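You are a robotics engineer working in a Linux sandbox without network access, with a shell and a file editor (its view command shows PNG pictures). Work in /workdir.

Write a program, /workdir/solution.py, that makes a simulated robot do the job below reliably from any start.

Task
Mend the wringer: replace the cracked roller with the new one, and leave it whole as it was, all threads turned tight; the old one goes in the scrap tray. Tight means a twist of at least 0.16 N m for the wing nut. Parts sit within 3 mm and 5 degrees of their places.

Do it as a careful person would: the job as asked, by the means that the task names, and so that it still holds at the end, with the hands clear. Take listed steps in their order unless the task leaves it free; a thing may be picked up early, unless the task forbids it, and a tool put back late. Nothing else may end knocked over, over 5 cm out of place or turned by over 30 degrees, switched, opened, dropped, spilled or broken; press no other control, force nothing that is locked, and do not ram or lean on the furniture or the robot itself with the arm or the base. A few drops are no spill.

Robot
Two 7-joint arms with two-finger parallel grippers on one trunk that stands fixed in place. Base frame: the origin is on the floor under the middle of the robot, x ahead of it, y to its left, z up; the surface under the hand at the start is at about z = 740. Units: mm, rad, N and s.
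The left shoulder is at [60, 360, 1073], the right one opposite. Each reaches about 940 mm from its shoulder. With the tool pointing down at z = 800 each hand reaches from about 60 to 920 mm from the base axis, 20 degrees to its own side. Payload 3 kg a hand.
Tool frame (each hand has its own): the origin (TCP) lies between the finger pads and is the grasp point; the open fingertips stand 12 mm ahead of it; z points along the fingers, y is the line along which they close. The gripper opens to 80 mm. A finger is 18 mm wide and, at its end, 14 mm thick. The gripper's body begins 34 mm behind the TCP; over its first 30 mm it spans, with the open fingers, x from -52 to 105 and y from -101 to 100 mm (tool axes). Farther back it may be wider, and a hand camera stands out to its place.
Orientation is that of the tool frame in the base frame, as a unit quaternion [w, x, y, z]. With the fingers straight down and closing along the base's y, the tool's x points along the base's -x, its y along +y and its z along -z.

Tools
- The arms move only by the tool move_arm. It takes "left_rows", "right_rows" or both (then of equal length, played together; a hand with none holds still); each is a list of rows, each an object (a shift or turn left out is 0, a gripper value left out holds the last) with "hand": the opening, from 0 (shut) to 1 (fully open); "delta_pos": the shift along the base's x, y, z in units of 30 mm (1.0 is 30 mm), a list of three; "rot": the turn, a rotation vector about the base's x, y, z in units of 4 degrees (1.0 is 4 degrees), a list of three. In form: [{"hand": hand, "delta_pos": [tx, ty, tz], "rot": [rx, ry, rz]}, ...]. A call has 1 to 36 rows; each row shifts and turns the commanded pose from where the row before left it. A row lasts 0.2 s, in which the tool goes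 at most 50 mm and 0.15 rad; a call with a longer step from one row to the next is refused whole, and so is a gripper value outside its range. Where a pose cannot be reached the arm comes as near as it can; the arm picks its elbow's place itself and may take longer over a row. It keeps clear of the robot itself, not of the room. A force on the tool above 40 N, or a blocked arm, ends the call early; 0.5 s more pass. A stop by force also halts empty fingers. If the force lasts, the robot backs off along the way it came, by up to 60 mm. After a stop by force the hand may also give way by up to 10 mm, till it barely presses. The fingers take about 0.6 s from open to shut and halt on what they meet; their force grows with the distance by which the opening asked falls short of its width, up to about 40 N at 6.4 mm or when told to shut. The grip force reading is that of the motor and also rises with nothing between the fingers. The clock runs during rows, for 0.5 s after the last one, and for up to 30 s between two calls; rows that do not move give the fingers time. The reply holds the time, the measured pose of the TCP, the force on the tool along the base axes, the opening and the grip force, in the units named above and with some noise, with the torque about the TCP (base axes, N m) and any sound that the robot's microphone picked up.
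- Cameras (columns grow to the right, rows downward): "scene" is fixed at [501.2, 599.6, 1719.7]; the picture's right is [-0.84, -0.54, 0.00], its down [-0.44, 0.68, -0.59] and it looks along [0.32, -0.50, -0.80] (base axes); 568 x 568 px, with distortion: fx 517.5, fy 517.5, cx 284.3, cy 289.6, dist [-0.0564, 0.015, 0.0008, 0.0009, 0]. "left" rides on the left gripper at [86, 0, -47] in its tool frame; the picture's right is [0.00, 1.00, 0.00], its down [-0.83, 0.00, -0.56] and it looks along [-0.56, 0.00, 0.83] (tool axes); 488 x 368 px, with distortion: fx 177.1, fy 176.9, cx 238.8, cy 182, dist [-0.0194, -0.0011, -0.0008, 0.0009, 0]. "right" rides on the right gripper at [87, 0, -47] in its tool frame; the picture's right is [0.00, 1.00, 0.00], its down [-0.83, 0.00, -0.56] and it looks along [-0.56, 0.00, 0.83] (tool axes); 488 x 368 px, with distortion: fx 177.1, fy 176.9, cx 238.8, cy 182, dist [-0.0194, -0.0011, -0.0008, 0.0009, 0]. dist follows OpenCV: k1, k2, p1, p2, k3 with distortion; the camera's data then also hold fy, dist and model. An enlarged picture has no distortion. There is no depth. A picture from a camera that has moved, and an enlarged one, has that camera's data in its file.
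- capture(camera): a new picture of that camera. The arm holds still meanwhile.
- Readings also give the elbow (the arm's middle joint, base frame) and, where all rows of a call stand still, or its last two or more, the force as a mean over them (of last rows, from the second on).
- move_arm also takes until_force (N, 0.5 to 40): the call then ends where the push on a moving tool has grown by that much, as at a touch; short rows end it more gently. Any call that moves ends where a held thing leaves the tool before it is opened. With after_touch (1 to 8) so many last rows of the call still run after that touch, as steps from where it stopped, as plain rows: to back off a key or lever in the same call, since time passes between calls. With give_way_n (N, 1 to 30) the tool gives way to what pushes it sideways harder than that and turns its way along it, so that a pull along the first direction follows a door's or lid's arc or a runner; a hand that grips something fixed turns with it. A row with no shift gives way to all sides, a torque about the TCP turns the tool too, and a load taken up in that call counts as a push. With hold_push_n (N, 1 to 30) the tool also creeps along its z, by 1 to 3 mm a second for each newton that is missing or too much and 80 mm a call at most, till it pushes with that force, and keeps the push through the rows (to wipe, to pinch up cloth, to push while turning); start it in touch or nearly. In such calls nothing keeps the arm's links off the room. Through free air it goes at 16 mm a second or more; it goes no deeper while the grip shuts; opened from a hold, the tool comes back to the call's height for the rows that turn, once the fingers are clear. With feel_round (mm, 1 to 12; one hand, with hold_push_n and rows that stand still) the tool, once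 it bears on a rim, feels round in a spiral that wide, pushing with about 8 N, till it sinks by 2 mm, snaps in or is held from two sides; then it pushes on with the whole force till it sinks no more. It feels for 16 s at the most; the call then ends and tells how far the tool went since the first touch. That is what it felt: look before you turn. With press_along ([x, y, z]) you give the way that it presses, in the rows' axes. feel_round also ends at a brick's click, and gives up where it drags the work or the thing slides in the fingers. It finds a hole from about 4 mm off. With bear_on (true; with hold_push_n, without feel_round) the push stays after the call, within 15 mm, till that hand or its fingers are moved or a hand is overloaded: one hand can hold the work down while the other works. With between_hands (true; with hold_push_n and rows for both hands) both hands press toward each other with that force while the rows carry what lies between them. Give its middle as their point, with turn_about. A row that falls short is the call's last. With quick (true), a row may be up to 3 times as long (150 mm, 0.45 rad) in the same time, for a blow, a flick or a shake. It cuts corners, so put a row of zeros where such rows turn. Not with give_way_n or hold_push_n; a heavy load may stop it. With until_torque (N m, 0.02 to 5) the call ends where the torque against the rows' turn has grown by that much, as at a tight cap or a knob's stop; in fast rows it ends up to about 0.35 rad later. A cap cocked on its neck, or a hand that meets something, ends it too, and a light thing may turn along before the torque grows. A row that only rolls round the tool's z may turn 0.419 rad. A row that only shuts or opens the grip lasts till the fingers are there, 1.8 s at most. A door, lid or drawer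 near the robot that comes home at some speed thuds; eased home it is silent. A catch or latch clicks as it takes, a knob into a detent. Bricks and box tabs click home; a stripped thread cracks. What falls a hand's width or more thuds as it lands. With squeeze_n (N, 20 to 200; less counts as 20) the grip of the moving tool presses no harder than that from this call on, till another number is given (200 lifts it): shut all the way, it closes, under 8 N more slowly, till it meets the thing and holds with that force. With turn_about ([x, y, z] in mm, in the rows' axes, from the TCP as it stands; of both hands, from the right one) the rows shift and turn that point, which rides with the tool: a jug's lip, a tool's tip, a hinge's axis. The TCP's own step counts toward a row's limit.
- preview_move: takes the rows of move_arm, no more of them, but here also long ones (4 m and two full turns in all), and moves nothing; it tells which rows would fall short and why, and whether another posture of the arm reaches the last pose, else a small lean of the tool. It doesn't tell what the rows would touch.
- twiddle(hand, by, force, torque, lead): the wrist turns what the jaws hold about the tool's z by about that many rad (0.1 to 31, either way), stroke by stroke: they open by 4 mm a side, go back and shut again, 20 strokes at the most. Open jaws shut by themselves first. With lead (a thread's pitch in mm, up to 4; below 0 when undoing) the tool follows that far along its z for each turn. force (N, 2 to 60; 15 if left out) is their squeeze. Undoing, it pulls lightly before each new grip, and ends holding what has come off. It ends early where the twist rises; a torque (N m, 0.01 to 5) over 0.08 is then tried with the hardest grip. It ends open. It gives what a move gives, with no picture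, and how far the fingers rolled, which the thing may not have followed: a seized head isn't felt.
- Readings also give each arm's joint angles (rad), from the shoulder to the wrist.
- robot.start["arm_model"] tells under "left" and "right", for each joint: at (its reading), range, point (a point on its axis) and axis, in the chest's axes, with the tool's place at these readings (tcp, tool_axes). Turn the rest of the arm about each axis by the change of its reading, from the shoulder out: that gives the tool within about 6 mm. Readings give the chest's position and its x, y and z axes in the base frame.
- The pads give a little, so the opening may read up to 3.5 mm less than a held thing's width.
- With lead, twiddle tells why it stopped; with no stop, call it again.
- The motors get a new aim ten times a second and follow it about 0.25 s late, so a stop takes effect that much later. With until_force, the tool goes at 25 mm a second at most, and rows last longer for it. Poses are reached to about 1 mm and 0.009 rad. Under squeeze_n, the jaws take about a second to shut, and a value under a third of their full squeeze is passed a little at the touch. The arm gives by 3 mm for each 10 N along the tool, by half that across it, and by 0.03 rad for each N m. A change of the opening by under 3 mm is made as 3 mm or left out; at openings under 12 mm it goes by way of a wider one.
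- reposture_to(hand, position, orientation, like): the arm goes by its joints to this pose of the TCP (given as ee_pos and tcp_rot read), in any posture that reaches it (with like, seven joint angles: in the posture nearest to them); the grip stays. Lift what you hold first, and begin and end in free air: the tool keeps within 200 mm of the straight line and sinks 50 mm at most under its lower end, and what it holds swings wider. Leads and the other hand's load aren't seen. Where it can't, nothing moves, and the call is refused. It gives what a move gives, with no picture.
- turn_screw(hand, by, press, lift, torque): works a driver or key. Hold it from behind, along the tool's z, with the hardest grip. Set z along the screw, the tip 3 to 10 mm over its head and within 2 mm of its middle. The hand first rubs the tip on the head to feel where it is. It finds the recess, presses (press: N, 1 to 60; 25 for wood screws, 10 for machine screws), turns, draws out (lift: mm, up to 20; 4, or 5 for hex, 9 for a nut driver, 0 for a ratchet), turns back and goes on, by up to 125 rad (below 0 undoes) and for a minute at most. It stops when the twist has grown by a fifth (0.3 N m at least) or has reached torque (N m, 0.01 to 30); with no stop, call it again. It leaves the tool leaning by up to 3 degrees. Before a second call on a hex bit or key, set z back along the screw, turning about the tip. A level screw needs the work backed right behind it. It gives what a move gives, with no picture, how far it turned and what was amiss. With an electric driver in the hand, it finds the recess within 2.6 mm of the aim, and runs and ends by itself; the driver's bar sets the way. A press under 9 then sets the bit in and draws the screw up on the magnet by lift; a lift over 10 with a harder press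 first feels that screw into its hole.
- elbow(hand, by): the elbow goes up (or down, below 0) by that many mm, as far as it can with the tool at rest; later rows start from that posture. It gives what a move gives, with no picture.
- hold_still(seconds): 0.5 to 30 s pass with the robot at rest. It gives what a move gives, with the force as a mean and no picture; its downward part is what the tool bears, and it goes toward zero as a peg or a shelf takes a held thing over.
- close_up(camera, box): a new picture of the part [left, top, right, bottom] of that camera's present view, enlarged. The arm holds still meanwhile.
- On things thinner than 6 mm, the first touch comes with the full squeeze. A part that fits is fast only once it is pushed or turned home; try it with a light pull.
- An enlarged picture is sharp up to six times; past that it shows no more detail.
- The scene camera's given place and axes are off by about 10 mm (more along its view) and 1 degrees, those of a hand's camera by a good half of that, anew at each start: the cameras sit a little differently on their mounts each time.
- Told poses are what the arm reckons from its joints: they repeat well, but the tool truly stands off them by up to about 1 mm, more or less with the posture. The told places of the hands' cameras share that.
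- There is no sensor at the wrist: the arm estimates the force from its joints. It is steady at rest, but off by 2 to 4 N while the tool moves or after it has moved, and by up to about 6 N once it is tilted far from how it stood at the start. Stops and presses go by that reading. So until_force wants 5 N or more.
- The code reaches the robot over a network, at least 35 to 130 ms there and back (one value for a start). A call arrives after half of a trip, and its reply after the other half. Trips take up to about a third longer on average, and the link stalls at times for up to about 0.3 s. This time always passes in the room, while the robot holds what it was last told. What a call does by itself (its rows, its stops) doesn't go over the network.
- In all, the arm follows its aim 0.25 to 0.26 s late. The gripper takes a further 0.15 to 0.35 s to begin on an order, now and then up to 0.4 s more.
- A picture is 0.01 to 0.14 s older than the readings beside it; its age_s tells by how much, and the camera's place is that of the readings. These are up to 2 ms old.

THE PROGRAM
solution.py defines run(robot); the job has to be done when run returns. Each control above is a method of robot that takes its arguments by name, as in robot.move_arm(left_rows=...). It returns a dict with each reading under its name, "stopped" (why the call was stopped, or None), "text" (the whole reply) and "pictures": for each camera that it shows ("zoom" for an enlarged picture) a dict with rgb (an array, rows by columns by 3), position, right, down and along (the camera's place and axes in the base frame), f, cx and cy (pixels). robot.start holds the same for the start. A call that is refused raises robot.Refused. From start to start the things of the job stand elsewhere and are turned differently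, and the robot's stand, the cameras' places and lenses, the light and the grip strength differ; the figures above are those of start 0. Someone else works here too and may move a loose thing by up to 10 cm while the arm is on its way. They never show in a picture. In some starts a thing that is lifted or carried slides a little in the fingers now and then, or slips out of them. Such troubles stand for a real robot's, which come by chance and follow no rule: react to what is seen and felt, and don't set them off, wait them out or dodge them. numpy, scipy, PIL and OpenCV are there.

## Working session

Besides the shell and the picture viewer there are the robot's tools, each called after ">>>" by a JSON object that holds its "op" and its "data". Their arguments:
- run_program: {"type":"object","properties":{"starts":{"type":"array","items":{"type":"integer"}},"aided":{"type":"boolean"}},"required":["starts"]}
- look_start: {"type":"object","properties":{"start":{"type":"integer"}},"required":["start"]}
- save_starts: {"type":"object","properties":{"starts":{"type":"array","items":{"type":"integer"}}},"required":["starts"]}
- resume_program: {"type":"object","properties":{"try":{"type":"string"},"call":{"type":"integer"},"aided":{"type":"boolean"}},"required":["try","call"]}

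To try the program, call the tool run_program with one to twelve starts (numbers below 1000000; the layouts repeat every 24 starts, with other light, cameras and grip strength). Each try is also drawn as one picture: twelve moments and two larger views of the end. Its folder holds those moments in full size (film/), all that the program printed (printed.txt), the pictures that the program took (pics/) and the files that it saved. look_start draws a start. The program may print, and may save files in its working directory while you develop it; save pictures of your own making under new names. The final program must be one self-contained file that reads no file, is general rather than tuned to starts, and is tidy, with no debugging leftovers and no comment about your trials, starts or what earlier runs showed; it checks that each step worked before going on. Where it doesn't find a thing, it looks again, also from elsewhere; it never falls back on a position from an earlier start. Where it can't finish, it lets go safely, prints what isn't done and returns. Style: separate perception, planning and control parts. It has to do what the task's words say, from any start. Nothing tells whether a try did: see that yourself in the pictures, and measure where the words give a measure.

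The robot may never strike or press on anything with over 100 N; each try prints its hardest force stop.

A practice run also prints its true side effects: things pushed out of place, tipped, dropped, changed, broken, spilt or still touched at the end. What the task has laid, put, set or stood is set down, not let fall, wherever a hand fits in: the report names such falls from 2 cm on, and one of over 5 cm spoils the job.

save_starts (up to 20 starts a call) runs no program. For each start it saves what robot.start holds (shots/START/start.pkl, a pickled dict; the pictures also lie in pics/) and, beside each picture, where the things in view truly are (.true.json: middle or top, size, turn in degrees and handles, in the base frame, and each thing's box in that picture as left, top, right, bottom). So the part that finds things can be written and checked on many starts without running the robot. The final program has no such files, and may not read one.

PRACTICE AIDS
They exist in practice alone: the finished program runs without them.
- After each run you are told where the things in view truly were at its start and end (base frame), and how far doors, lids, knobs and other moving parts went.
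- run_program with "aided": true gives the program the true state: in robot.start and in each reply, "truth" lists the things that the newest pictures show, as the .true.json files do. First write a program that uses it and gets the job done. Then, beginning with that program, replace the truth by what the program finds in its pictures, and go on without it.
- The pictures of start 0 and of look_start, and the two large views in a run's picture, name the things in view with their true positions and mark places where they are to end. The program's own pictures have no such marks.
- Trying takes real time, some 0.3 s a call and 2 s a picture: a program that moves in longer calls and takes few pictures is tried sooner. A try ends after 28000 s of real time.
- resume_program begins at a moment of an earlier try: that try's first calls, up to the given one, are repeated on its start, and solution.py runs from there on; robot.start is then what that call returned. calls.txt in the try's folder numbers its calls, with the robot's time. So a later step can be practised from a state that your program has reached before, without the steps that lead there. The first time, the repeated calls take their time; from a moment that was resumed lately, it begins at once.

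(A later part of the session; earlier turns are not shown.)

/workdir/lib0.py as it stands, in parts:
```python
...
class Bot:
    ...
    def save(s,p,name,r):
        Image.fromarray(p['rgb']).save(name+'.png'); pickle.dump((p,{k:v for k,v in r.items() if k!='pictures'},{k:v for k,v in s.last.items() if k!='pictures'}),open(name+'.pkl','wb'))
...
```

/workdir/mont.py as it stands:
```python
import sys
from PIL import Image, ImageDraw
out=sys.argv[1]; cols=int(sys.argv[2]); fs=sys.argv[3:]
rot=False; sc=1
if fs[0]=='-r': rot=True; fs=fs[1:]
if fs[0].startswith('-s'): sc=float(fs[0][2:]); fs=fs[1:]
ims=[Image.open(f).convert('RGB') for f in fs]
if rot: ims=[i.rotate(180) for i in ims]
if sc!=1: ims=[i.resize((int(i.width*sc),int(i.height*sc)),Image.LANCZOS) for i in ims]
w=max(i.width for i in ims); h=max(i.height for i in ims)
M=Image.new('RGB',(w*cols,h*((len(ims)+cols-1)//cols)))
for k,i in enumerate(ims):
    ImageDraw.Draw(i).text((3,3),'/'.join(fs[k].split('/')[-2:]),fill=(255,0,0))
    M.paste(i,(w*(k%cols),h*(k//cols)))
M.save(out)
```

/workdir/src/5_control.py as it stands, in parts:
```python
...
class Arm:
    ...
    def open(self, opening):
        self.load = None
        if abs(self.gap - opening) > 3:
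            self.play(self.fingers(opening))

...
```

View /workdir/runs/014_start25/film.png

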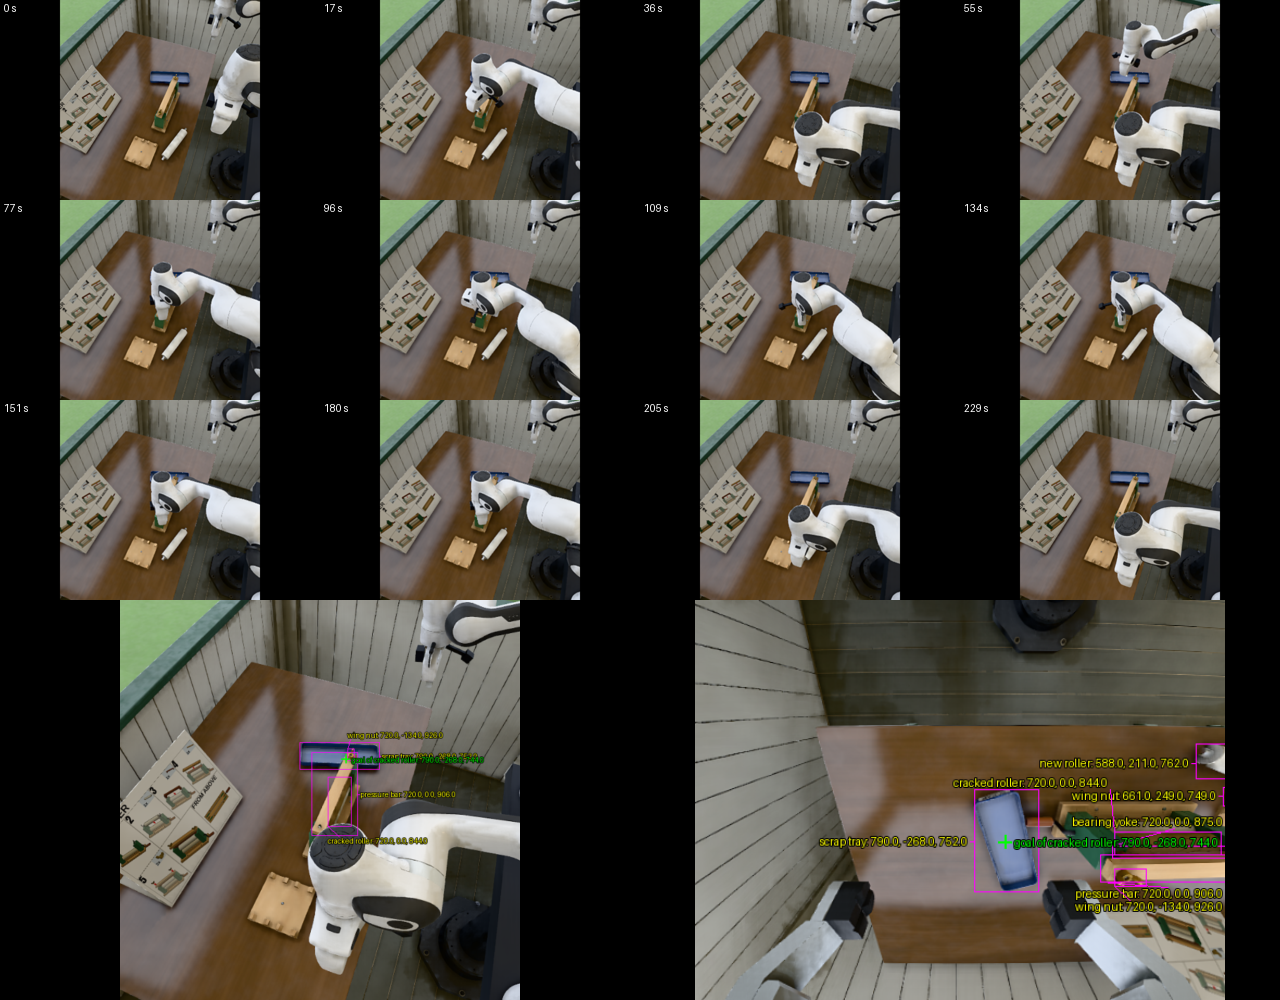

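```bash
cd /workdir; ls runs/014_start25 runs/014_start25/pics | head -150 | tr '\n' ' '; python3 mont.py v/a.png 3 runs/014_start25/fit27.jpg; python3 mont.py v/b.png 3 runs/014_start25/fit28.jpg runs/014_start25/fit31.jpg runs/014_start25/fit34.jpg; cat runs/014_start25/printed.txt | tail -20; sed -n 84,88p runs/014_start25/calls.txt | cut -c1-400
```

```text
runs/014_start25: calls.txt film film.png fit27.jpg fit27.pkl fit28.jpg fit28.pkl fit29.jpg fit29.pkl fit30.jpg fit30.pkl fit31.jpg fit31.pkl fit32.jpg fit32.pkl fit33.jpg fit33.pkl fit34.jpg fit34.pkl fit35.jpg fit35.pkl fit36.jpg fit36.pkl fit37.jpg fit37.pkl fit38.jpg fit38.pkl fit39.jpg fit39.pkl fit40.jpg fit40.pkl fit41.jpg fit41.pkl fit42.jpg fit42.pkl log.txt pics printed.txt solution.py state1.pkl  runs/014_start25/pics: 000_left.json 000_left.png 000_right.json 000_right.png 000_scene.json 000_scene.png 002_left.json 002_left.png 004_right.json 004_right.png 005_scene.json 005_scene.png 009_zoom.json 009_zoom.png 011_zoom.json 011_zoom.png 014_zoom.json 014_zoom.png 016_zoom.json 016_zoom.png 019_zoom.json 019_zoom.png 021_zoom.json 021_zoom.png 024_left.json 024_left.png 026_zoom.json 026_zoom.png 029_zoom.json 029_zoom.png 031_zoom.json 031_zoom.png 034_zoom.json 034_zoom.png 036_zoom.json 036_zoom.png 039_zoom.json 039_zoom.png 042_right.json 042_right.png 046_zoom.json 046_zoom.png 048_zoom.json 048_zoom.png 114_left.json 114_left.png 115_zoom.json 115_zoom.png 116_zoom.json 116_zoom.png 117_zoom.json 117_zoom.png 119_left.json 119_left.png 120_zoom.json 120_zoom.png 121_zoom.json 121_zoom.png 122_zoom.json 122_zoom.png 125_left.json 125_left.png 126_zoom.json 126_zoom.png 127_zoom.json 127_zoom.png 128_zoom.json 128_zoom.png 131_right.json 131_right.png 132_zoom.json 132_zoom.png 133_zoom.json 133_zoom.png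 134_zoom.json 134_zoom.png 138_left.json 138_left.png 139_zoom.json 139_zoom.png 140_zoom.json 140_zoom.png 141_zoom.json 141_zoom.png Setback (take off the left wing nut): the left wing nut slipped out of the fingers.
Stopped: the left wing nut is nowhere in sight. Not done: take off the left wing nut; take off the right wing nut; take off the pressure bar; take off the bearing yoke; put the cracked roller in the s
84 181.5 s move_arm
85 182.7 s move_arm
86 185.0 s move_arm
87 186.4 s move_arm
88 187.8 s move_arm
```

View /workdir/v/b.png

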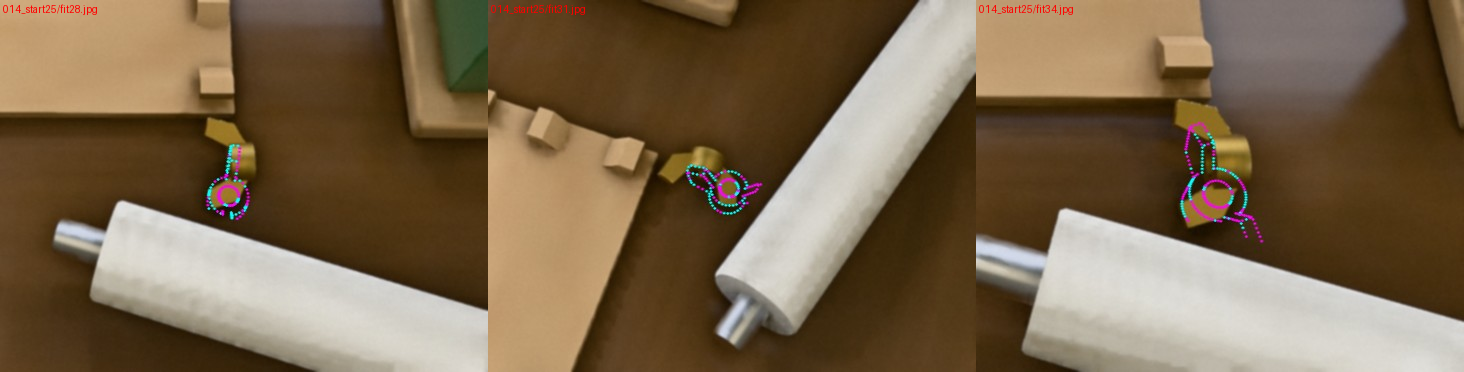

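>>> {"op": "run_program", "data": {"starts": [1,26], "aided": true}}

```text
start 1: the program ran to its end; ended at 450 s after 242 calls; force stops 0; side effects: none; picture: runs/015_start1/film.png
truly, at the start (base frame, mm): new roller middle [595.0, 209.0, 762.0], turned 73.0 degrees; bearing yoke middle [720.0, 0.0, 875.0], turned -90.0 degrees; pressure bar middle [720.0, 0.0, 906.0], turned -90.0 degrees; wing nut middle [720.0, 134.0, 926.0], turned -90.0 degrees; wing nut middle [720.0, -134.0, 926.0], turned -90.0 degrees; cracked roller middle [720.0, 0.0, 844.0], turned -90.0 degrees; scrap top [790.0, -268.0, 744.0], turned 19.0 degrees; wringer crank middle [720.0, -18.0, 797.0], turned to 0.0 degrees (shut 0.0, open 360.0)
truly, at the end (base frame, mm): new roller middle [595.0, 209.0, 762.0], turned 73.0 degrees; bearing yoke middle [550.0, -128.0, 763.0], turned -90.0 degrees; pressure bar middle [746.0, -548.0, 748.0], turned 165.0 degrees; wing nut middle [624.0, 471.0, 751.0], turned -165.0 degrees; wing nut middle [807.0, -474.0, 751.0], turned 135.0 degrees; cracked roller middle [550.0, -442.0, 762.0], turned -90.0 degrees; scrap top [790.0, -268.0, 744.0], turned 19.0 degrees; scrap tray middle [790.0, -268.0, 752.0], turned 19.0 degrees
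truly, parts that move: wringer crank turns from 0 (shut) to 360 (open) degrees: 0 at the start, -0.1 to 0 on the way, -0.1 at the end
Setback (put the cracked roller in the scrap tray): the left hand fell short.
Setback (put the cracked roller in the scrap tray): the left hand fell short.
Setback (put the cracked roller in the scrap tray): the left hand fell short.
Setback (put the cracked roller in the scrap tray): the left hand fell short.
Setback (put the cracked roller in the scrap tray): the left hand fell short.
Setback (put the cracked roller in the scrap tray): the left hand fell short.
Stopped: could not put the cracked roller in the scrap tray. Not done: put the cracked roller in the scrap tray; fit the new roller; fit the bearing yoke; fit the pressure bar; screw on the left wing

start 26: the program ran to its end; ended at 788 s after 473 calls; force stops 0; side effects: none; picture: runs/015_start26/film.png
truly, at the start (base frame, mm): new roller middle [576.0, 403.0, 762.0], turned -85.0 degrees; bearing yoke middle [770.0, 50.0, 875.0], turned -90.0 degrees; pressure bar middle [770.0, 50.0, 906.0], turned -90.0 degrees; wing nut middle [770.0, 184.0, 926.0], turned -90.0 degrees; wing nut middle [770.0, -84.0, 926.0], turned -90.0 degrees; cracked roller middle [770.0, 50.0, 844.0], turned -90.0 degrees; scrap top [773.0, -282.0, 744.0], turned 5.0 degrees
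truly, at the end (base frame, mm): new roller middle [769.0, 51.0, 844.0], turned -90.0 degrees; bearing yoke middle [771.0, 51.0, 875.0], turned -90.0 degrees; pressure bar middle [770.0, 50.0, 906.0], turned -90.0 degrees; wing nut middle [774.0, 536.0, 751.0], turned -149.0 degrees; wing nut middle [775.0, -479.0, 751.0], turned 109.0 degrees; cracked roller middle [774.0, -284.0, 766.0], turned -174.0 degrees; scrap top [773.0, -282.0, 744.0], turned 5.0 degrees; scrap tray middle [773.0, -282.0, 752.0], turned 5.0 degrees
truly, parts that move: wringer crank turns from 0 (shut) to 360 (open) degrees: 0 at the start, 0 to 0.1 on the way, 0.1 at the end
Setback (take off the right wing nut): the right wing nut slipped out of the fingers.
Setback (fit the bearing yoke): the bearing yoke does not sit in its place.
Setback (fit the bearing yoke): the bearing yoke does not sit in its place.
Setback (fit the bearing yoke): the bearing yoke does not sit in its place.
Setback (fit the bearing yoke): the bearing yoke does not sit in its place.
Setback (fit the bearing yoke): the bearing yoke does not sit in its place.
Stopped: no hand can take the left wing nut. Not done: screw on the left wing nut; screw on the right wing nut; tighten the left wing nut; tighten the right wing nut; check the work.
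```

```bash
cd /workdir; cat > lg.py <<'E'
import sys,re
# lg.py run from_step to_step [-m] : log between steps (-m: without moves)
d=sys.argv[1]; a=int(sys.argv[2]); b=int(sys.argv[3]); m='-m' in sys.argv
n=[int(x[2:]) for x in sys.argv if x.startswith('-n')]
on=False;k=0
for ln in open(f'/workdir/runs/{d}/log.txt'):
    if ln.startswith('STEP'): on=a<=int(ln.split()[1])<=b
    if on and not (m and ln.startswith('  .') and 'stopped' not in ln and '!!' not in ln):
        ln=re.sub(r'stopped in row (\d+) \(\w+ hand\):',r'STOP\1',ln).replace('; the commanded pose is now the measured one','').replace('the force on the tool changed by as much as was asked','force')
        ln=re.sub(r'\[ +','[',re.sub(' +',' ',ln))
        print(ln.rstrip()[:230]); k+=1
        if n and k>=n[0]: break
E
python3 lg.py 015_start1 1 4 -m; python3 lg.py 015_start1 5 5 -n32
```

```text
STEP 1 take off the left wing nut call 34 t=65.6
 fit27 take_hold nut q=0.88 [720.1 133.6 924.9|89.5 p-0.5 r-0.0] from [720.6 133.8 925.3|90.0 p-0.0 r-0.0] n9 2.2s
 fit28 inspect_grip nut q=0.98 [626.8 471.9 778.6|-10.1 p0.5 r1.2] from [625.3 471.6 779.6|15.4 p0.3 r0.2] n3 0.5s
 .86 t180 l n10 [624. 471.3 754.2] y37.3 F[3.2 1.1 3.4] Tz0.02 g15.9 j7=0.47 STOP10 force; the commanded pose now lies on the row's line, as far along as t
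 fit29 confirm nut q=0.97 [624.9 471.4 748.4|15.1 p0.3 r0.1] from [625.6 471.7 749.6|14.9 p-0.1 r-0.1] n3 0.4s
 done [624.9 471.4 748.4|15.1 p0.3 r0.1] truth [([624.0, 471.0, 751.0], -165.0, 0), ([720.0, -134.0, 926.0], -90.0, 0)]
STEP 2 take off the right wing nut call 89 t=183.0
 fit30 take_hold nut q=0.76 [720.6 -134.2 926.1|90.9 p0.1 r0.2] from [720.5 -134.2 925.4|90.0 p-0.0 r-0.0] n9 2.1s
 fit31 inspect_grip nut q=0.95 [803.6 -472.0 777.9|-69.5 p-0.4 r0.1] from [805.2 -474.1 779.3|-44.9 p0.1 r0.3] n3 0.4s
 .149 t305 r n10 [806.5 -473.4 755.7] y157.6 F[-2.6 -1.7 1.4] Tz0.04 g15.9 j7=-2.72 STOP10 force; the commanded pose now lies on the row's line, as far along as
 fit32 confirm nut q=0.97 [806.8 -473.7 749.2|-44.6 p-0.2 r-0.2] from [805.2 -472.8 750.3|-44.7 p0.2 r-0.2] n3 0.4s
 done [806.8 -473.7 749.2|-44.6 p-0.2 r-0.2] truth [([624.0, 471.0, 751.0], -165.0, 0), ([807.0, -474.0, 751.0], 135.0, 0)]
STEP 3 take off the pressure bar call 152 t=307.8
 fit33 confirm bar q=0.93 [721.0 -0.2 910.5|90.1 p-1.9 r0.0] from [720.6 -0.2 905.3|90.0 p-0.0 r-0.0] n1 0.1s
 fit34 inspect_grip bar q=0.98 [745.3 -549.5 772.4|-14.7 p2.3 r-0.2] from [745.4 -549.3 776.7|-14.6 p0.4 r-0.2] n3 0.2s
 .168 t338 r n10 [745.5 -548.2 759.4] y-15.0 F[0. -1.4 0.2] Tz0.16 g33.3 j7=-0.07 STOP10 force; the commanded pose now lies on the row's line, as far along as
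 fit35 confirm bar q=1.00 [745.5 -548.1 748.4|-15.1 p-0.1 r0.2] from [745.3 -548.3 748.4|-15.2 p0.1 r0.2] n1 0.1s
 done [745.5 -548.1 748.4|-15.1 p-0.1 r0.2] truth [([746.0, -548.0, 748.0], 165.0, 0)]
STEP 4 take off the bearing yoke call 171 t=340.9
 fit36 confirm yoke q=0.93 [720.9 -0.3 873.5|89.9 p0.3 r0.1] from [720.6 -0.3 874.3|90.0 p-0.0 r-0.0] n1 0.1s
 fit37 inspect_grip yoke q=0.95 [550.8 -128.5 791.8|89.6 p-1.2 r0.2] from [550.3 -128.5 792.0|89.8 p0.0 r0.1] n3 0.2s
 .187 t370 r n10 [550.2 -127.6 779.6] y90.3 F[-2.6 -0.9 3. ] Tz0.21 g22.1 j7=-0.93 STOP10 force; the commanded pose now lies on the row's line, as far along as
 fit38 confirm yoke q=0.99 [550.8 -128.6 762.6|90.2 p-0.1 r0.0] from [550.7 -128.1 761.3|89.9 p-0.4 r0.1] n1 0.1s
 done [550.8 -128.6 762.6|90.2 p-0.1 r0.0] truth [([550.0, -128.0, 763.0], -90.0, 0)]
STEP 5 put the cracked roller in the scrap tray call 190 t=372.7
 .191 t378 r n10 [720.9 -0.8 920.6] y89.8 F[-1.9 -1.7 0.4] Tz-0.03 g49.9 j7=-0.91
 .192 t379 r n1 [720.8 -0.9 920.4] y89.8 F[-1.9 -1.8 0.4] Tz-0.04 g68.1 j7=-0.91
 fit39 confirm roller q=0.78 [721.1 -0.4 843.6|89.8 p-0.1 r0.2] from [720.6 -0.3 843.3|90.0 p-0.0 r0.0] n1 0.1s
 .194 t381 r n4 [720.9 -0.4 886.5] y89.8 F[0.9 0.2 0.1] Tz0.01 g68.1 j7=-0.90
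 .195 t383 r n9 [721. -0.2 850.2] y89.8 F[0. -1. 0.1] Tz0.03 g68.1 j7=-0.89
 .196 t385 r n1 [720.8 -0. 850.6] y89.8 F[-0.5 -0.6 0.2] Tz0.05 g43.4 j7=-0.89
 .197 t390 r n20 [720.9 0.7 927. ] y89.8 F[-0.7 -0.2 -4. ] Tz0.01 g43.4 j7=-0.91
 .198 t394 r n18 [790.8 -267.7 840.9] y18.4 F[-1.3 0. -3.1] Tz-0.04 g43.4 j7=-0.15
 fit40 inspect_grip roller q=0.96 [790.1 -268.9 834.9|18.5 p0.2 r-0.1] from [790.7 -268.5 833.7|18.4 p0.1 r-0.2] n3 0.2s
 .200 t395 r n2 [790.9 -267.7 841.4] y18.4 F[-1.2 0. -2.5] Tz-0.06 g43.4 j7=-0.15
 .201 t399 l n17 [694. -94.8 1000.4] y-56.2 F[1.8 4.1 3.1] Tz-0.04 g53.8 j7=-0.24 !!left hand out of reach, approached as far as the arm can: row 15 (row 15: the arm would meet the other arm; sh
Setback (put the cracked roller in the scrap tray): the left hand fell short.
 .202 t400 l n2 [693.8 -94.1 1000.5] y-56.2 F[1.7 3.5 2.5] Tz-0.05 g53.8 j7=-0.24
 .203 t401 r n4 [791.7 -268. 881.7] y18.4 F[0. -1.6 -4.2] Tz0.00 g43.4 j7=-0.16
 .204 t403 r n5 [790.9 -267.2 840.6] y17.9 F[-1.6 -1.2 -2.6] Tz-0.04 g43.4 j7=-0.15
 fit41 inspect_grip roller q=0.96 [789.8 -268.1 833.9|18.3 p-0.9 r-0.1] from [789.8 -268.3 834.6|18.0 p-0.0 r-0.1] n3 0.2s
 .206 t404 r n2 [791.8 -267.1 842.1] y18.3 F[0. -1. -3.8] Tz-0.09 g43.4 j7=-0.15
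 .207 t405 l n4 [694.5 -96.2 1000.7] y-56.7 F[2.3 3.2 0.3] Tz0.11 g53.8 j7=-0.25 !!left hand out of reach, approached as far as the arm can: row 2 (row 2: the arm would meet the other arm; shor
Setback (put the cracked roller in the scrap tray): the left hand fell short.
 .208 t406 l n2 [694.4 -96.1 1000.7] y-56.7 F[2.4 3.3 0.5] Tz0.11 g53.8 j7=-0.25
 .209 t408 r n4 [791.7 -267.5 881.8] y18.3 F[-0.8 1.1 -4.7] Tz-0.08 g43.4 j7=-0.16
 .210 t409 r n5 [791.9 -267.3 841.4] y18.3 F[-1.6 -1.4 -3. ] Tz0.05 g43.4 j7=-0.15
 fit42 inspect_grip roller q=0.96 [790.8 -268.2 834.8|18.5 p0.2 r0.0] from [790.8 -268.2 834.7|18.6 p-0.2 r0.1] n3 0.2s
 .212 t410 r n2 [791.9 -267.7 841.8] y18.0 F[-2.3 -0.4 -4.4] Tz0.00 g43.4 j7=-0.15
 .213 t412 l n4 [694.5 -96.2 1000.7] y-56.7 F[2.1 1.3 0.2] Tz0.20 g53.8 j7=-0.25 !!left hand out of reach, approached as far as the arm can: row 2 (row 2: the arm would meet the other arm; shor
Setback (put the cracked roller in the scrap tray): the left hand fell short.
 .214 t412 l n2 [694.5 -96.1 1000.7] y-56.7 F[2.1 1.4 0.1] Tz0.19 g53.8 j7=-0.25
 .215 t414 r n4 [791.3 -268.1 881.3] y18.0 F[-1.6 -1. -4.8] Tz-0.04 g43.4 j7=-0.15
 .216 t415 r n5 [791.7 -267.5 841.2] y17.9 F[-2.7 -1.7 -3.6] Tz-0.03 g43.4 j7=-0.13
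 fit43 inspect_grip roller q=0.95 [789.9 -268.4 834.9|18.2 p-0.0 r-0.2] from [790.5 -268.2 834.9|18.1 p0.0 r-0.2] n3 0.2s
 .218 t417 r n2 [792.1 -267.1 841.3] y18.3 F[-0.4 -1.6 -2.8] Tz0.01 g43.4 j7=-0.14
```

```bash
cd /workdir; python3 lg.py 015_start26 2 2 | tail -22;  python3 lg.py 015_start26 3 6 -m; python3 lg.py 015_start26 7 7 -n50
```

```text
 .133 t272 r n2 [771. -84.5 937.5] y156.6 F[7. 1.3 -5.2] Tz-0.18 g16.1 j7=-2.20
 .134 t272 r n1 [771. -84.5 937.5] y156.6 F[5.6 0.5 0. ] Tz-0.17 g16.1 j7=-2.20
 .135 t276 r n9 [770. -84. 937.2] y-24.0 F[-0.1 0.2 -0.6] Tz-0.16 g54.1 j7=0.77
 .136 t278 r n2 [770.8 -84.3 936.8] y-23.4 F[1. 2. -0.4] Tz-0.21 g16.1 j7=0.76
 .137 t280 r n8 [770.1 -84. 937.6] y156.7 F[-0.9 0.5 -0.6] Tz-0.13 g16.1 j7=-2.20
 .138 t281 r n2 [770.1 -84. 937.6] y156.6 F[0.2 2.4 -7.2] Tz-0.12 g16.1 j7=-2.20
 .139 t281 r n1 [770.1 -84. 937.6] y156.5 F[-1.8 1.7 -1.1] Tz-0.10 g16.1 j7=-2.20
 .140 t284 r n9 [770.8 -84.6 937.4] y-24.1 F[-0.5 0.1 -0.1] Tz-0.18 g54.1 j7=0.77
 .141 t286 r n1 [771.2 -84.5 937.5] y-23.7 F[1. 0.8 -0.6] Tz-0.11 g16.1 j7=0.76
 .142 t288 r n8 [770.3 -84.3 938.6] y156.6 F[-0.4 2. -0.7] Tz-0.14 g16.1 j7=-2.21
 .143 t289 r n2 [770.7 -84.9 941.6] y156.3 F[0.7 0.3 -2. ] Tz-0.22 g16.1 j7=-2.20
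 .144 t290 r n3 [770.2 -84.9 966.8] y156.3 F[0.3 0.7 -0.7] Tz-0.10 g16.1 j7=-2.21
 .145 t294 r n18 [775.2 -483.9 785.3] y131.7 F[0.2 0.7 0.4] Tz-0.14 g0.0 j7=-2.32 STOP18 the held thing left the tool
Setback (take off the right wing nut): the right wing nut slipped out of the fingers.
 .146 t295 l n2 [560. 400.3 1089.9] y-0.2 F[1.5 0.3 -1.3] Tz-0.08 g54.3 j7=-0.08
 .147 t296 r n1 [775. -483.6 785.4] y131.7 F[0. 0.4 0.5] Tz-0.15 g56.4 j7=-2.31
 .148 t298 r n4 [775.1 -483.3 825.1] y131.7 F[-1.4 0.3 -1.6] Tz-0.12 g56.4 j7=-2.32
 .149 t302 r n21 [714.1 -480.1 1012.6] y0.2 F[1.3 1. -1.1] Tz-0.20 g56.4 j7=-0.19
 fit31 search nut q=0.50 [894.4 -217.9 750.2|5.2 p-2.6 r-1.1] from [893.2 -212.0 751.4|40.0 p0.0 r0.0] n9 0.5s
 fit32 search nut q=0.48 [724.2 -235.5 750.0|10.6 p0.7 r-0.6] from [727.2 -212.0 751.4|40.0 p0.0 r0.0] n9 0.6s
 fit33 search nut q=0.96 [777.0 -479.7 750.5|109.2 p0.5 r-1.1] from [771.2 -482.0 751.4|100.0 p0.0 r0.0] n9 0.8s
 done [777.0 -479.7 750.5|-70.8 p-0.5 r1.1] truth [([774.0, 536.0, 751.0], -149.0, 0), ([775.0, -479.0, 751.0], 109.0, 0)]
STEP 3 take off the pressure bar call 153 t=302.4
 fit34 confirm bar q=0.99 [769.2 50.1 906.0|89.9 p0.0 r-0.1] from [769.9 49.6 906.4|90.1 p-0.0 r-0.1] n1 0.1s
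 fit35 inspect_grip bar q=0.99 [609.5 26.2 777.4|89.9 p0.2 r0.1] from [609.4 26.2 778.2|89.9 p0.1 r0.1] n3 0.2s
 .166 t328 l n10 [610. 27.1 755.2] y-90.3 F[-2.3 -1.3 0.2] Tz0.01 g33.8 j7=-0.73 STOP10 force; the commanded pose now lies on the row's line, as far along as t
 fit36 confirm bar q=1.00 [609.4 26.9 748.1|89.9 p0.1 r-0.0] from [610.1 27.0 747.1|89.8 p-0.2 r0.0] n1 0.1s
 done [609.4 26.9 748.1|89.9 p0.1 r-0.0] truth [([610.0, 27.0, 748.0], -90.0, 0)]
STEP 4 take off the bearing yoke call 169 t=331.0
 fit37 confirm yoke q=0.82 [769.0 49.9 873.4|89.9 p-0.5 r-0.1] from [769.9 49.6 875.4|90.1 p-0.0 r-0.1] n1 0.1s
 fit38 inspect_grip yoke q=0.91 [684.5 490.7 793.0|90.2 p0.4 r0.1] from [684.0 490.7 793.5|90.0 p-0.2 r-0.1] n3 0.2s
 .184 t357 l n10 [683.9 491.5 779.4] y-89.8 F[1.7 0. 1.2] Tz-0.13 g22.1 j7=-1.59 STOP10 force; the commanded pose now lies on the row's line, as far along as t
 fit39 confirm yoke q=0.97 [683.3 491.4 761.9|90.1 p0.1 r-0.1] from [684.4 491.7 760.6|90.3 p-0.0 r-0.0] n1 0.1s
 done [683.3 491.4 761.9|90.1 p0.1 r-0.1] truth [([684.0, 492.0, 763.0], -90.0, 0)]
STEP 5 put the cracked roller in the scrap tray call 187 t=359.7
 fit40 confirm roller q=0.93 [769.6 49.7 845.9|90.1 p-0.4 r-17.6] from [769.9 49.6 844.4|90.1 p-0.0 r-18.0] n1 0.1s
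 fit41 inspect_grip roller q=0.90 [775.0 -282.7 833.7|5.5 p0.7 r-0.3] from [774.3 -282.5 833.6|5.6 p0.4 r-0.3] n3 0.2s
 fit42 scrap tray q=0.69 [771.5 -280.7 739.6|5.1 p-0.6 r0.3] from [774.5 -282.5 738.7|5.7 p0.4 r-0.5] n1 0.1s
 .203 t399 r n11 [786.7 -280.7 774.8] y6.1 F[0.4 0.6 -2.2] Tz-0.18 g43.2 j7=0.04 STOP10 force; the commanded pose now lies on the row's line, as far along as
 fit43 confirm roller q=0.97 [774.8 -284.8 768.1|6.1 p-0.5 r0.1] from [775.0 -282.2 768.1|6.0 p0.4 r-0.0] n1 0.1s
 done [774.8 -284.8 768.1|6.1 p-0.5 r0.1] truth [([774.0, -284.0, 766.0], -174.0, 22)]
STEP 6 fit the new roller call 206 t=401.2
 fit44 confirm roller q=0.91 [575.5 403.0 762.3|94.7 p0.8 r-0.1] from [575.1 402.4 762.3|94.7 p-0.2 r0.0] n1 0.1s
 fit45 inspect_grip roller q=0.95 [767.9 49.4 917.7|90.1 p-0.9 r-6.0] from [768.9 48.3 920.1|90.2 p-0.1 r-6.0] n3 0.2s
 fit46 sight_load roller q=0.77 [770.7 48.6 918.7|90.3 p-0.1 r-6.1] from [769.8 50.1 920.8|90.1 p-0.2 r-6.1] n1 0.1s
 .228 t442 l n17 [769.1 49.3 865.7] y-90.1 F[0.7 -1.4 -4.8] Tz-0.10 g43.0 j7=-0.90 STOP15 force; the commanded pose now lies on the row's line, as far along as t
 .229 t443 l n4 [769.1 50.4 857.5] y-90.1 F[-1.8 -1.7 -2.2] Tz-0.11 g43.0 j7=-0.90 STOP4 force; the commanded pose now lies on the row's line, as far along as th
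 fit47 confirm roller q=0.97 [769.7 48.8 843.8|90.0 p1.1 r-5.7] from [769.8 49.8 845.0|90.2 p-0.1 r-5.9] n1 0.1s
 done [769.7 48.8 843.8|90.0 p1.1 r-5.7] truth [([770.0, 51.0, 844.0], -90.0, 40)]
STEP 7 fit the bearing yoke call 232 t=445.6
 .233 t450 r n17 [559.9 -399.9 1090.4] y0.2 F[1.1 0.2 -0.4] Tz-0.09 g58.2 j7=-0.08
 .234 t454 l n16 [683.7 491.5 849.7] y-89.8 F[-0.8 -1. -2. ] Tz-0.12 g58.0 j7=-1.64
 .235 t455 l n1 [683.6 491.4 849.8] y-89.8 F[-0.9 -1.3 -1.7] Tz-0.12 g49.9 j7=-1.64
 fit48 confirm yoke q=0.98 [683.8 491.4 762.3|90.1 p-0.0 r-0.8] from [683.3 491.4 761.9|90.1 p0.1 r-0.1] n1 0.1s
 .237 t456 l n4 [683.8 491.8 815.8] y-89.8 F[-0.9 -1.2 -0.7] Tz-0.08 g49.9 j7=-1.62
 .238 t457 l n3 [683.2 491.3 816.9] y-89.8 F[0.1 -2.4 -0.5] Tz-0.12 g49.9 j7=-1.62
 .239 t458 l n3 [683.9 491.4 816.1] y-89.8 F[-1.8 -0.7 -1.2] Tz-0.09 g49.9 j7=-1.62
 .240 t460 l n3 [683.9 491.3 816.1] y-89.8 F[-1.8 -0.7 -1.2] Tz-0.09 g49.9 j7=-1.62
 .241 t461 l n3 [682.8 490.9 817.1] y-89.8 F[-0.3 -0.5 0.1] Tz-0.13 g49.9 j7=-1.62
 .242 t462 l n3 [684.2 491.7 815.3] y-89.8 F[-0.4 -1. -0.4] Tz0.06 g49.9 j7=-1.62
 .243 t464 l n9 [682.6 491.9 780.5] y-89.8 F[-0.2 -1.9 1.7] Tz-0.13 g49.9 j7=-1.61
 .244 t466 l n1 [682.6 492. 780.5] y-89.8 F[-0.5 -2. 1.3] Tz-0.15 g22.1 j7=-1.61
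 .245 t468 l n7 [682.2 491.9 805.6] y-89.8 F[0.5 -0.5 -3.3] Tz-0.10 g22.1 j7=-1.62
 .246 t474 l n25 [770.5 50.4 940.3] y-89.8 F[-1.4 -1.6 -2.2] Tz0.02 g22.1 j7=-1.02
 fit49 inspect_grip yoke q=0.96 [770.1 47.1 921.9|90.2 p-1.4 r-0.4] from [770.1 49.1 922.3|90.2 p-0.3 r-0.4] n3 0.2s
 .248 t475 l n2 [769.9 51.5 939.8] y-89.8 F[-0.7 -1.2 -1.8] Tz0.04 g22.1 j7=-1.02
 .249 t478 r n11 [642.7 -117.1 1058.4] y24.7 F[-1.1 -0.1 -0.4] Tz-0.30 g58.2 j7=-0.02
 .251 t481 r n12 [760.1 -120.1 1010.7] y84.9 F[-2.2 -0.3 -1.5] Tz-0.18 g58.2 j7=-1.21
 fit50 sight_load yoke q=0.91 [770.1 51.7 922.8|90.3 p0.9 r-0.3] from [770.1 49.5 921.2|90.2 p0.2 r-0.0] n1 0.1s
 .253 t482 l n3 [770.1 49.8 923.7] y-90.2 F[-0.9 -1.4 -1. ] Tz0.00 g22.1 j7=-1.03
 .254 t484 l n3 [770.1 49.6 923.7] y-90.2 F[-0.9 -1.4 -1.1] Tz0.01 g22.1 j7=-1.03
 .255 t485 l n3 [769.3 50. 923.1] y-89.7 F[-0.8 -1.1 -1. ] Tz0.02 g22.1 j7=-1.02
 .256 t486 l n3 [770.1 49.6 923.1] y-90.2 F[0.1 -1.3 -2.1] Tz-0.14 g22.1 j7=-1.02
 .257 t487 l n3 [770.3 49.9 923.4] y-90.2 F[0.5 -1.4 -0.8] Tz-0.12 g22.1 j7=-1.03
 .258 t488 l n3 [770.3 49.9 923.4] y-90.2 F[0.3 -1. -0.6] Tz-0.11 g22.1 j7=-1.03
 .259 t491 l n10 [769.8 49.7 891.9] y-89.8 F[-0.5 -1.2 0.2] Tz-0.12 g22.1 j7=-1.02 STOP10 force; the commanded pose now lies on the row's line, as far along as t
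 .260 t492 l n1 [769.8 49.6 891.9] y-89.8 F[0.8 -1.4 0.4] Tz-0.02 g49.9 j7=-1.02
 .261 t494 l n5 [769.5 49.9 961.4] y-89.8 F[-1.1 -0.2 0. ] Tz-0.11 g49.9 j7=-1.03
 fit51 confirm yoke q=0.93 [768.4 49.3 872.6|90.1 p-0.7 r-0.5] from [769.8 49.4 874.8|90.3 p-0.2 r-0.2] n1 0.1s
Setback (fit the bearing yoke): the bearing yoke does not sit in its place.
 .263 t495 l n1 [769.5 49.9 961.5] y-89.8 F[-1.2 -0.2 -0.1] Tz-0.11 g55.9 j7=-1.03
 .264 t496 l n2 [769.6 50.3 980.5] y-89.8 F[-0.7 0.1 -1.8] Tz-0.09 g55.9 j7=-1.04
 .265 t497 r n2 [760.1 -120.2 1010.8] y84.9 F[-1.3 0.4 -1.9] Tz-0.20 g58.2 j7=-1.21
 .266 t501 r n17 [559.7 -400.4 1090.5] y0.1 F[-0.1 -0.7 -1.7] Tz-0.16 g58.2 j7=-0.07
 .267 t502 l n4 [767.8 61.4 960.4] y-89.8 F[2.5 -1.4 -0.7] Tz0.00 g55.9 j7=-1.04
 .268 t504 l n1 [767.8 61.4 960.5] y-89.8 F[2.4 -1.2 -0.7] Tz-0.01 g49.9 j7=-1.04
 fit52 confirm yoke q=0.92 [768.3 49.0 872.7|90.0 p-0.5 r-0.7] from [768.4 49.3 872.6|90.1 p-0.7 r-0.5] n1 0.1s
 .270 t505 l n4 [768.9 61.1 927. ] y-89.8 F[-1.6 -2.8 -0.9] Tz0.16 g49.9 j7=-1.03
 .271 t506 l n3 [768.1 60.6 926.1] y-90.4 F[0.5 -2.2 0.2] Tz-0.03 g49.9 j7=-1.04
 .272 t507 l n3 [767.8 61.7 926.4] y-89.8 F[-0.7 -1.9 -0.2] Tz-0.11 g49.9 j7=-1.03
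 .273 t508 l n3 [768.4 60.9 926.1] y-89.8 F[0.4 -1.1 -1. ] Tz-0.11 g49.9 j7=-1.03
 .274 t510 l n3 [767.7 61.6 927.1] y-90.4 F[0.5 -1.8 0.4] Tz0.01 g49.9 j7=-1.04
 .275 t511 l n3 [768.1 60.7 926.2] y-89.8 F[-0.3 -0.7 0.2] Tz0.01 g49.9 j7=-1.03
 .276 t513 l n9 [768.4 60.7 890.3] y-89.8 F[0.1 -2.1 0.3] Tz-0.08 g49.9 j7=-1.03
 .277 t515 l n1 [768.8 61.1 890.7] y-90.0 F[2.9 -0.8 0.7] Tz-0.15 g22.1 j7=-1.03
 .278 t518 l n12 [768.2 60.3 936.6] y-89.8 F[-1.7 -1.3 -2.1] Tz-0.08 g22.1 j7=-1.03
 .279 t520 l n6 [769.7 61.6 938.7] y-89.9 F[-0.7 -1.1 1. ] Tz-0.24 g22.1 j7=-1.04
 fit53 inspect_grip yoke q=0.90 [769.1 51.2 920.4|90.2 p-0.1 r0.2] from [768.9 49.4 920.8|90.1 p-0.0 r-0.0] n3 0.3s
 .281 t521 l n2 [769.5 60.1 940.2] y-90.3 F[0.3 -1.8 -2.4] Tz-0.03 g22.1 j7=-1.04
```

```bash
cd /workdir; python3 lg.py 015_start26 7 7 -m | grep -v inspect | cut -c1-150 | tail -22;  python3 lg.py 015_start26 8 9 | cut -c1-170| tail -32; grep -o "as far along.*" runs/015_start26/log.txt | head -1
```

```text
 fit58 sight_load yoke q=0.91 [769.8 50.0 923.4|90.6 p0.8 r-0.7] from [769.8 49.6 921.3|90.5 p0.4 r-0.3] n1 0.1s
 .329 t585 l n10 [770.2 61. 919.1] y-90.2 F[-1.5 0.8 -0.1] Tz0.06 g22.1 j7=-1.05 STOP4 force; the commanded pose now lies on the row's line, as far al
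 .337 t595 l n10 [769.7 61.9 891.4] y-89.9 F[-0.1 -2. -1.6] Tz-0.06 g22.1 j7=-1.04 STOP10 force; the commanded pose now lies on the row's line, as far
 fit59 confirm yoke q=0.97 [768.3 49.3 872.8|90.0 p-0.0 r-0.5] from [769.9 50.1 874.8|90.2 p-0.1 r-0.3] n1 0.1s
Setback (fit the bearing yoke): the bearing yoke does not sit in its place.
 fit60 confirm yoke q=0.90 [768.1 49.0 873.0|90.0 p-0.6 r-0.6] from [768.3 49.3 872.8|90.0 p-0.0 r-0.5] n1 0.1s
 fit62 sight_load yoke q=0.92 [769.7 50.7 923.6|90.2 p0.4 r-0.3] from [769.7 49.8 921.6|90.1 p-0.3 r-0.0] n1 0.1s
 .367 t637 l n10 [769.7 61.1 890.2] y-90.3 F[0.3 0.5 0.3] Tz0.07 g22.1 j7=-1.05 STOP10 force; the commanded pose now lies on the row's line, as far al
 fit63 confirm yoke q=0.89 [768.7 49.1 872.9|89.8 p-0.5 r-0.1] from [769.7 49.6 875.2|89.8 p-0.2 r-0.1] n1 0.1s
Setback (fit the bearing yoke): the bearing yoke does not sit in its place.
 fit64 confirm yoke q=0.91 [768.8 48.8 873.1|89.7 p-0.3 r0.1] from [768.7 49.1 872.9|89.8 p-0.5 r-0.1] n1 0.1s
 fit66 sight_load yoke q=0.92 [769.5 48.7 923.7|90.1 p0.7 r-0.1] from [769.8 49.8 921.5|90.0 p0.2 r0.0] n1 0.1s
 .394 t674 l n10 [770.6 60.2 918.2] y-90.0 F[1.3 0.1 -0.1] Tz0.04 g22.1 j7=-1.06 STOP4 force; the commanded pose now lies on the row's line, as far al
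 .402 t684 l n10 [770.4 61.5 890.8] y-90.0 F[0.2 -2. 0.5] Tz-0.12 g22.1 j7=-1.05 STOP10 force; the commanded pose now lies on the row's line, as far a
 fit67 confirm yoke q=0.93 [767.7 50.0 872.9|90.0 p-0.3 r-0.5] from [770.3 50.4 875.0|90.1 p-0.2 r-0.2] n1 0.1s
Setback (fit the bearing yoke): the bearing yoke does not sit in its place.
 fit68 confirm yoke q=0.96 [767.4 49.8 872.7|89.9 p-0.3 r-0.5] from [767.7 50.0 872.9|90.0 p-0.3 r-0.5] n1 0.1s
 fit70 sight_load yoke q=0.91 [770.0 50.6 923.8|90.5 p0.5 r-0.2] from [769.6 49.8 922.1|90.4 p-0.2 r0.1] n1 0.1s
 .432 t725 l n10 [769.6 60.7 918.4] y-90.0 F[0.2 -0.4 -0.3] Tz0.04 g22.1 j7=-1.06 STOP4 force; the commanded pose now lies on the row's line, as far a
 .440 t735 l n10 [770.1 62.9 891.2] y-90.0 F[1.7 -1.1 0.2] Tz0.09 g22.1 j7=-1.05 STOP10 force; the commanded pose now lies on the row's line, as far a
 fit71 confirm yoke q=0.97 [770.0 50.4 873.5|89.9 p-0.1 r-0.6] from [770.6 50.9 874.9|90.0 p0.1 r-0.6] n1 0.1s
 done [770.0 50.4 873.5|89.9 p-0.1 r-0.6] truth [([771.0, 51.0, 875.0], -90.0, 0)]
 .444 t742 r n17 [559.8 -400.4 1090.2] y0.1 F[0.1 0.5 -0.5] Tz-0.14 g58.2 j7=-0.09
 .445 t744 l n9 [609.3 26.4 824.6] y-90.2 F[-0.2 -2.2 0.4] Tz-0.02 g49.9 j7=-0.83
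 .446 t745 l n1 [609.3 26.5 824.7] y-90.2 F[-0.2 -2.1 0.2] Tz-0.03 g60.0 j7=-0.83
 fit72 confirm bar q=1.00 [609.4 27.2 748.2|89.8 p0.2 r-0.0] from [609.4 26.9 748.1|89.9 p0.1 r-0.0] n1 0.1s
 .448 t747 l n4 [609.5 27.3 790.6] y-90.2 F[-0.1 -1.8 -1.9] Tz0.00 g60.0 j7=-0.81
 .449 t749 l n9 [610. 27.9 755.5] y-90.1 F[-0.7 -2. -0.1] Tz-0.03 g60.0 j7=-0.81
 .450 t751 l n1 [610.1 27.8 755.3] y-90.2 F[0.1 -1.6 0.2] Tz0.02 g33.8 j7=-0.81
 .451 t753 l n7 [609.7 28.2 780.8] y-90.2 F[-1.1 -2.9 -5.1] Tz-0.08 g33.8 j7=-0.82
 .452 t756 l n13 [769.7 49.7 954.8] y-89.6 F[0. -1.1 -2.6] Tz-0.27 g33.8 j7=-1.05
 fit73 inspect_grip bar q=1.00 [769.3 47.7 947.2|90.3 p-0.1 r-0.0] from [769.2 48.6 948.0|90.4 p0.2 r-0.0] n3 0.2s
 .454 t758 l n2 [770.4 51. 956.5] y-90.2 F[-1.2 -1.4 -3.7] Tz-0.14 g33.8 j7=-1.06
 .455 t760 r n12 [619.3 -126.8 1032.6] y25.2 F[-2.1 0.2 -0.3] Tz-0.37 g58.2 j7=-0.05
 .457 t764 r n13 [760.7 -120.2 1011. ] y85.0 F[-1.6 0.6 -2.2] Tz-0.23 g58.2 j7=-1.12
 fit74 sight_load bar q=0.94 [770.1 50.8 949.5|89.9 p-0.2 r-0.1] from [770.3 49.8 948.1|89.8 p-0.1 r0.0] n1 0.1s
 .459 t765 l n3 [769.3 50.5 940.2] y-90.2 F[1.2 -1.5 -1.7] Tz-0.21 g33.8 j7=-1.06
 .460 t766 l n3 [770.4 49.7 939.2] y-89.8 F[0. -0.4 -1.9] Tz-0.15 g33.8 j7=-1.05
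 .461 t768 l n3 [770.6 49.5 939.7] y-89.8 F[-0.2 -0.4 -2.5] Tz-0.14 g33.8 j7=-1.05
 .462 t769 l n3 [769.2 50. 940.3] y-89.8 F[-0.1 -1.6 -3.1] Tz-0.23 g33.8 j7=-1.05
 .463 t770 l n3 [770. 50.7 939.7] y-90.3 F[-0.2 -0.5 -3.3] Tz-0.11 g33.8 j7=-1.06
 .464 t771 l n3 [770.6 49.5 939.4] y-89.8 F[-1. -1.4 -1.6] Tz-0.08 g33.8 j7=-1.05
 .465 t773 l n9 [770. 49.8 927.6] y-89.9 F[-0.5 -1.3 -0.3] Tz-0.03 g33.8 j7=-1.05 STOP5 force; the commanded pose now lies on the row's line, as far along as th
 .466 t774 l n2 [770.1 48.8 940.9] y-89.9 F[-0.4 -3. -1.8] Tz0.04 g33.8 j7=-1.05
 .467 t774 l n2 [769.9 50.8 939.5] y-89.9 F[1.2 -3.3 -2.3] Tz0.04 g33.8 j7=-1.06
 .468 t777 l n9 [770.1 50.8 912.6] y-89.9 F[1. -0.9 0.9] Tz-0.13 g33.8 j7=-1.05 STOP9 force; the commanded pose now lies on the row's line, as far along as th
 .469 t778 l n1 [770. 50.8 912.6] y-89.9 F[0.8 -1. 1. ] Tz-0.13 g57.7 j7=-1.05
 .470 t780 l n5 [770. 51.5 982.6] y-89.9 F[0.2 -2.7 -0.8] Tz0.07 g57.7 j7=-1.06
 fit75 confirm bar q=1.00 [769.6 51.4 905.8|90.0 p-0.0 r-0.3] from [770.0 50.4 906.1|90.2 p0.0 r-0.4] n1 0.1s
 done [769.6 51.4 905.8|90.0 p-0.0 r-0.3] truth [([770.0, 50.0, 906.0], -90.0, 0)]
STEP 9 screw on the left wing nut call 471 t=779.7
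 .472 t784 l n16 [558.8 399.5 1090.5] y-0.4 F[0.3 -2. -2.4] Tz-0.02 g57.7 j7=-0.08
 .473 t788 r n17 [560.6 -400.3 1089.3] y0.1 F[-0.2 -0.8 -0.1] Tz-0.18 g58.2 j7=-0.09
Stopped: no hand can take the left wing nut. Not done: screw on the left wing nut; screw on the right wing nut; tighten the left wing nut; tighten the right wing nut; che
as far along as t
```

```bash
cd /workdir; R=runs/015_start26; python3 mont.py v/a.png 3 $R/fit48.jpg $R/fit49.jpg $R/fit51.jpg; python3 mont.py v/b.png 1 $R/fit50.jpg $R/fit74.jpg; python3 -c "
from PIL import Image
a=Image.open('v/a.png');b=Image.open('v/b.png');c=Image.new('RGB',(a.width,a.height+b.height));c.paste(a,(0,0));c.paste(b,(0,a.height));c.save('v/c.png')"
```

```text
(no output)
```

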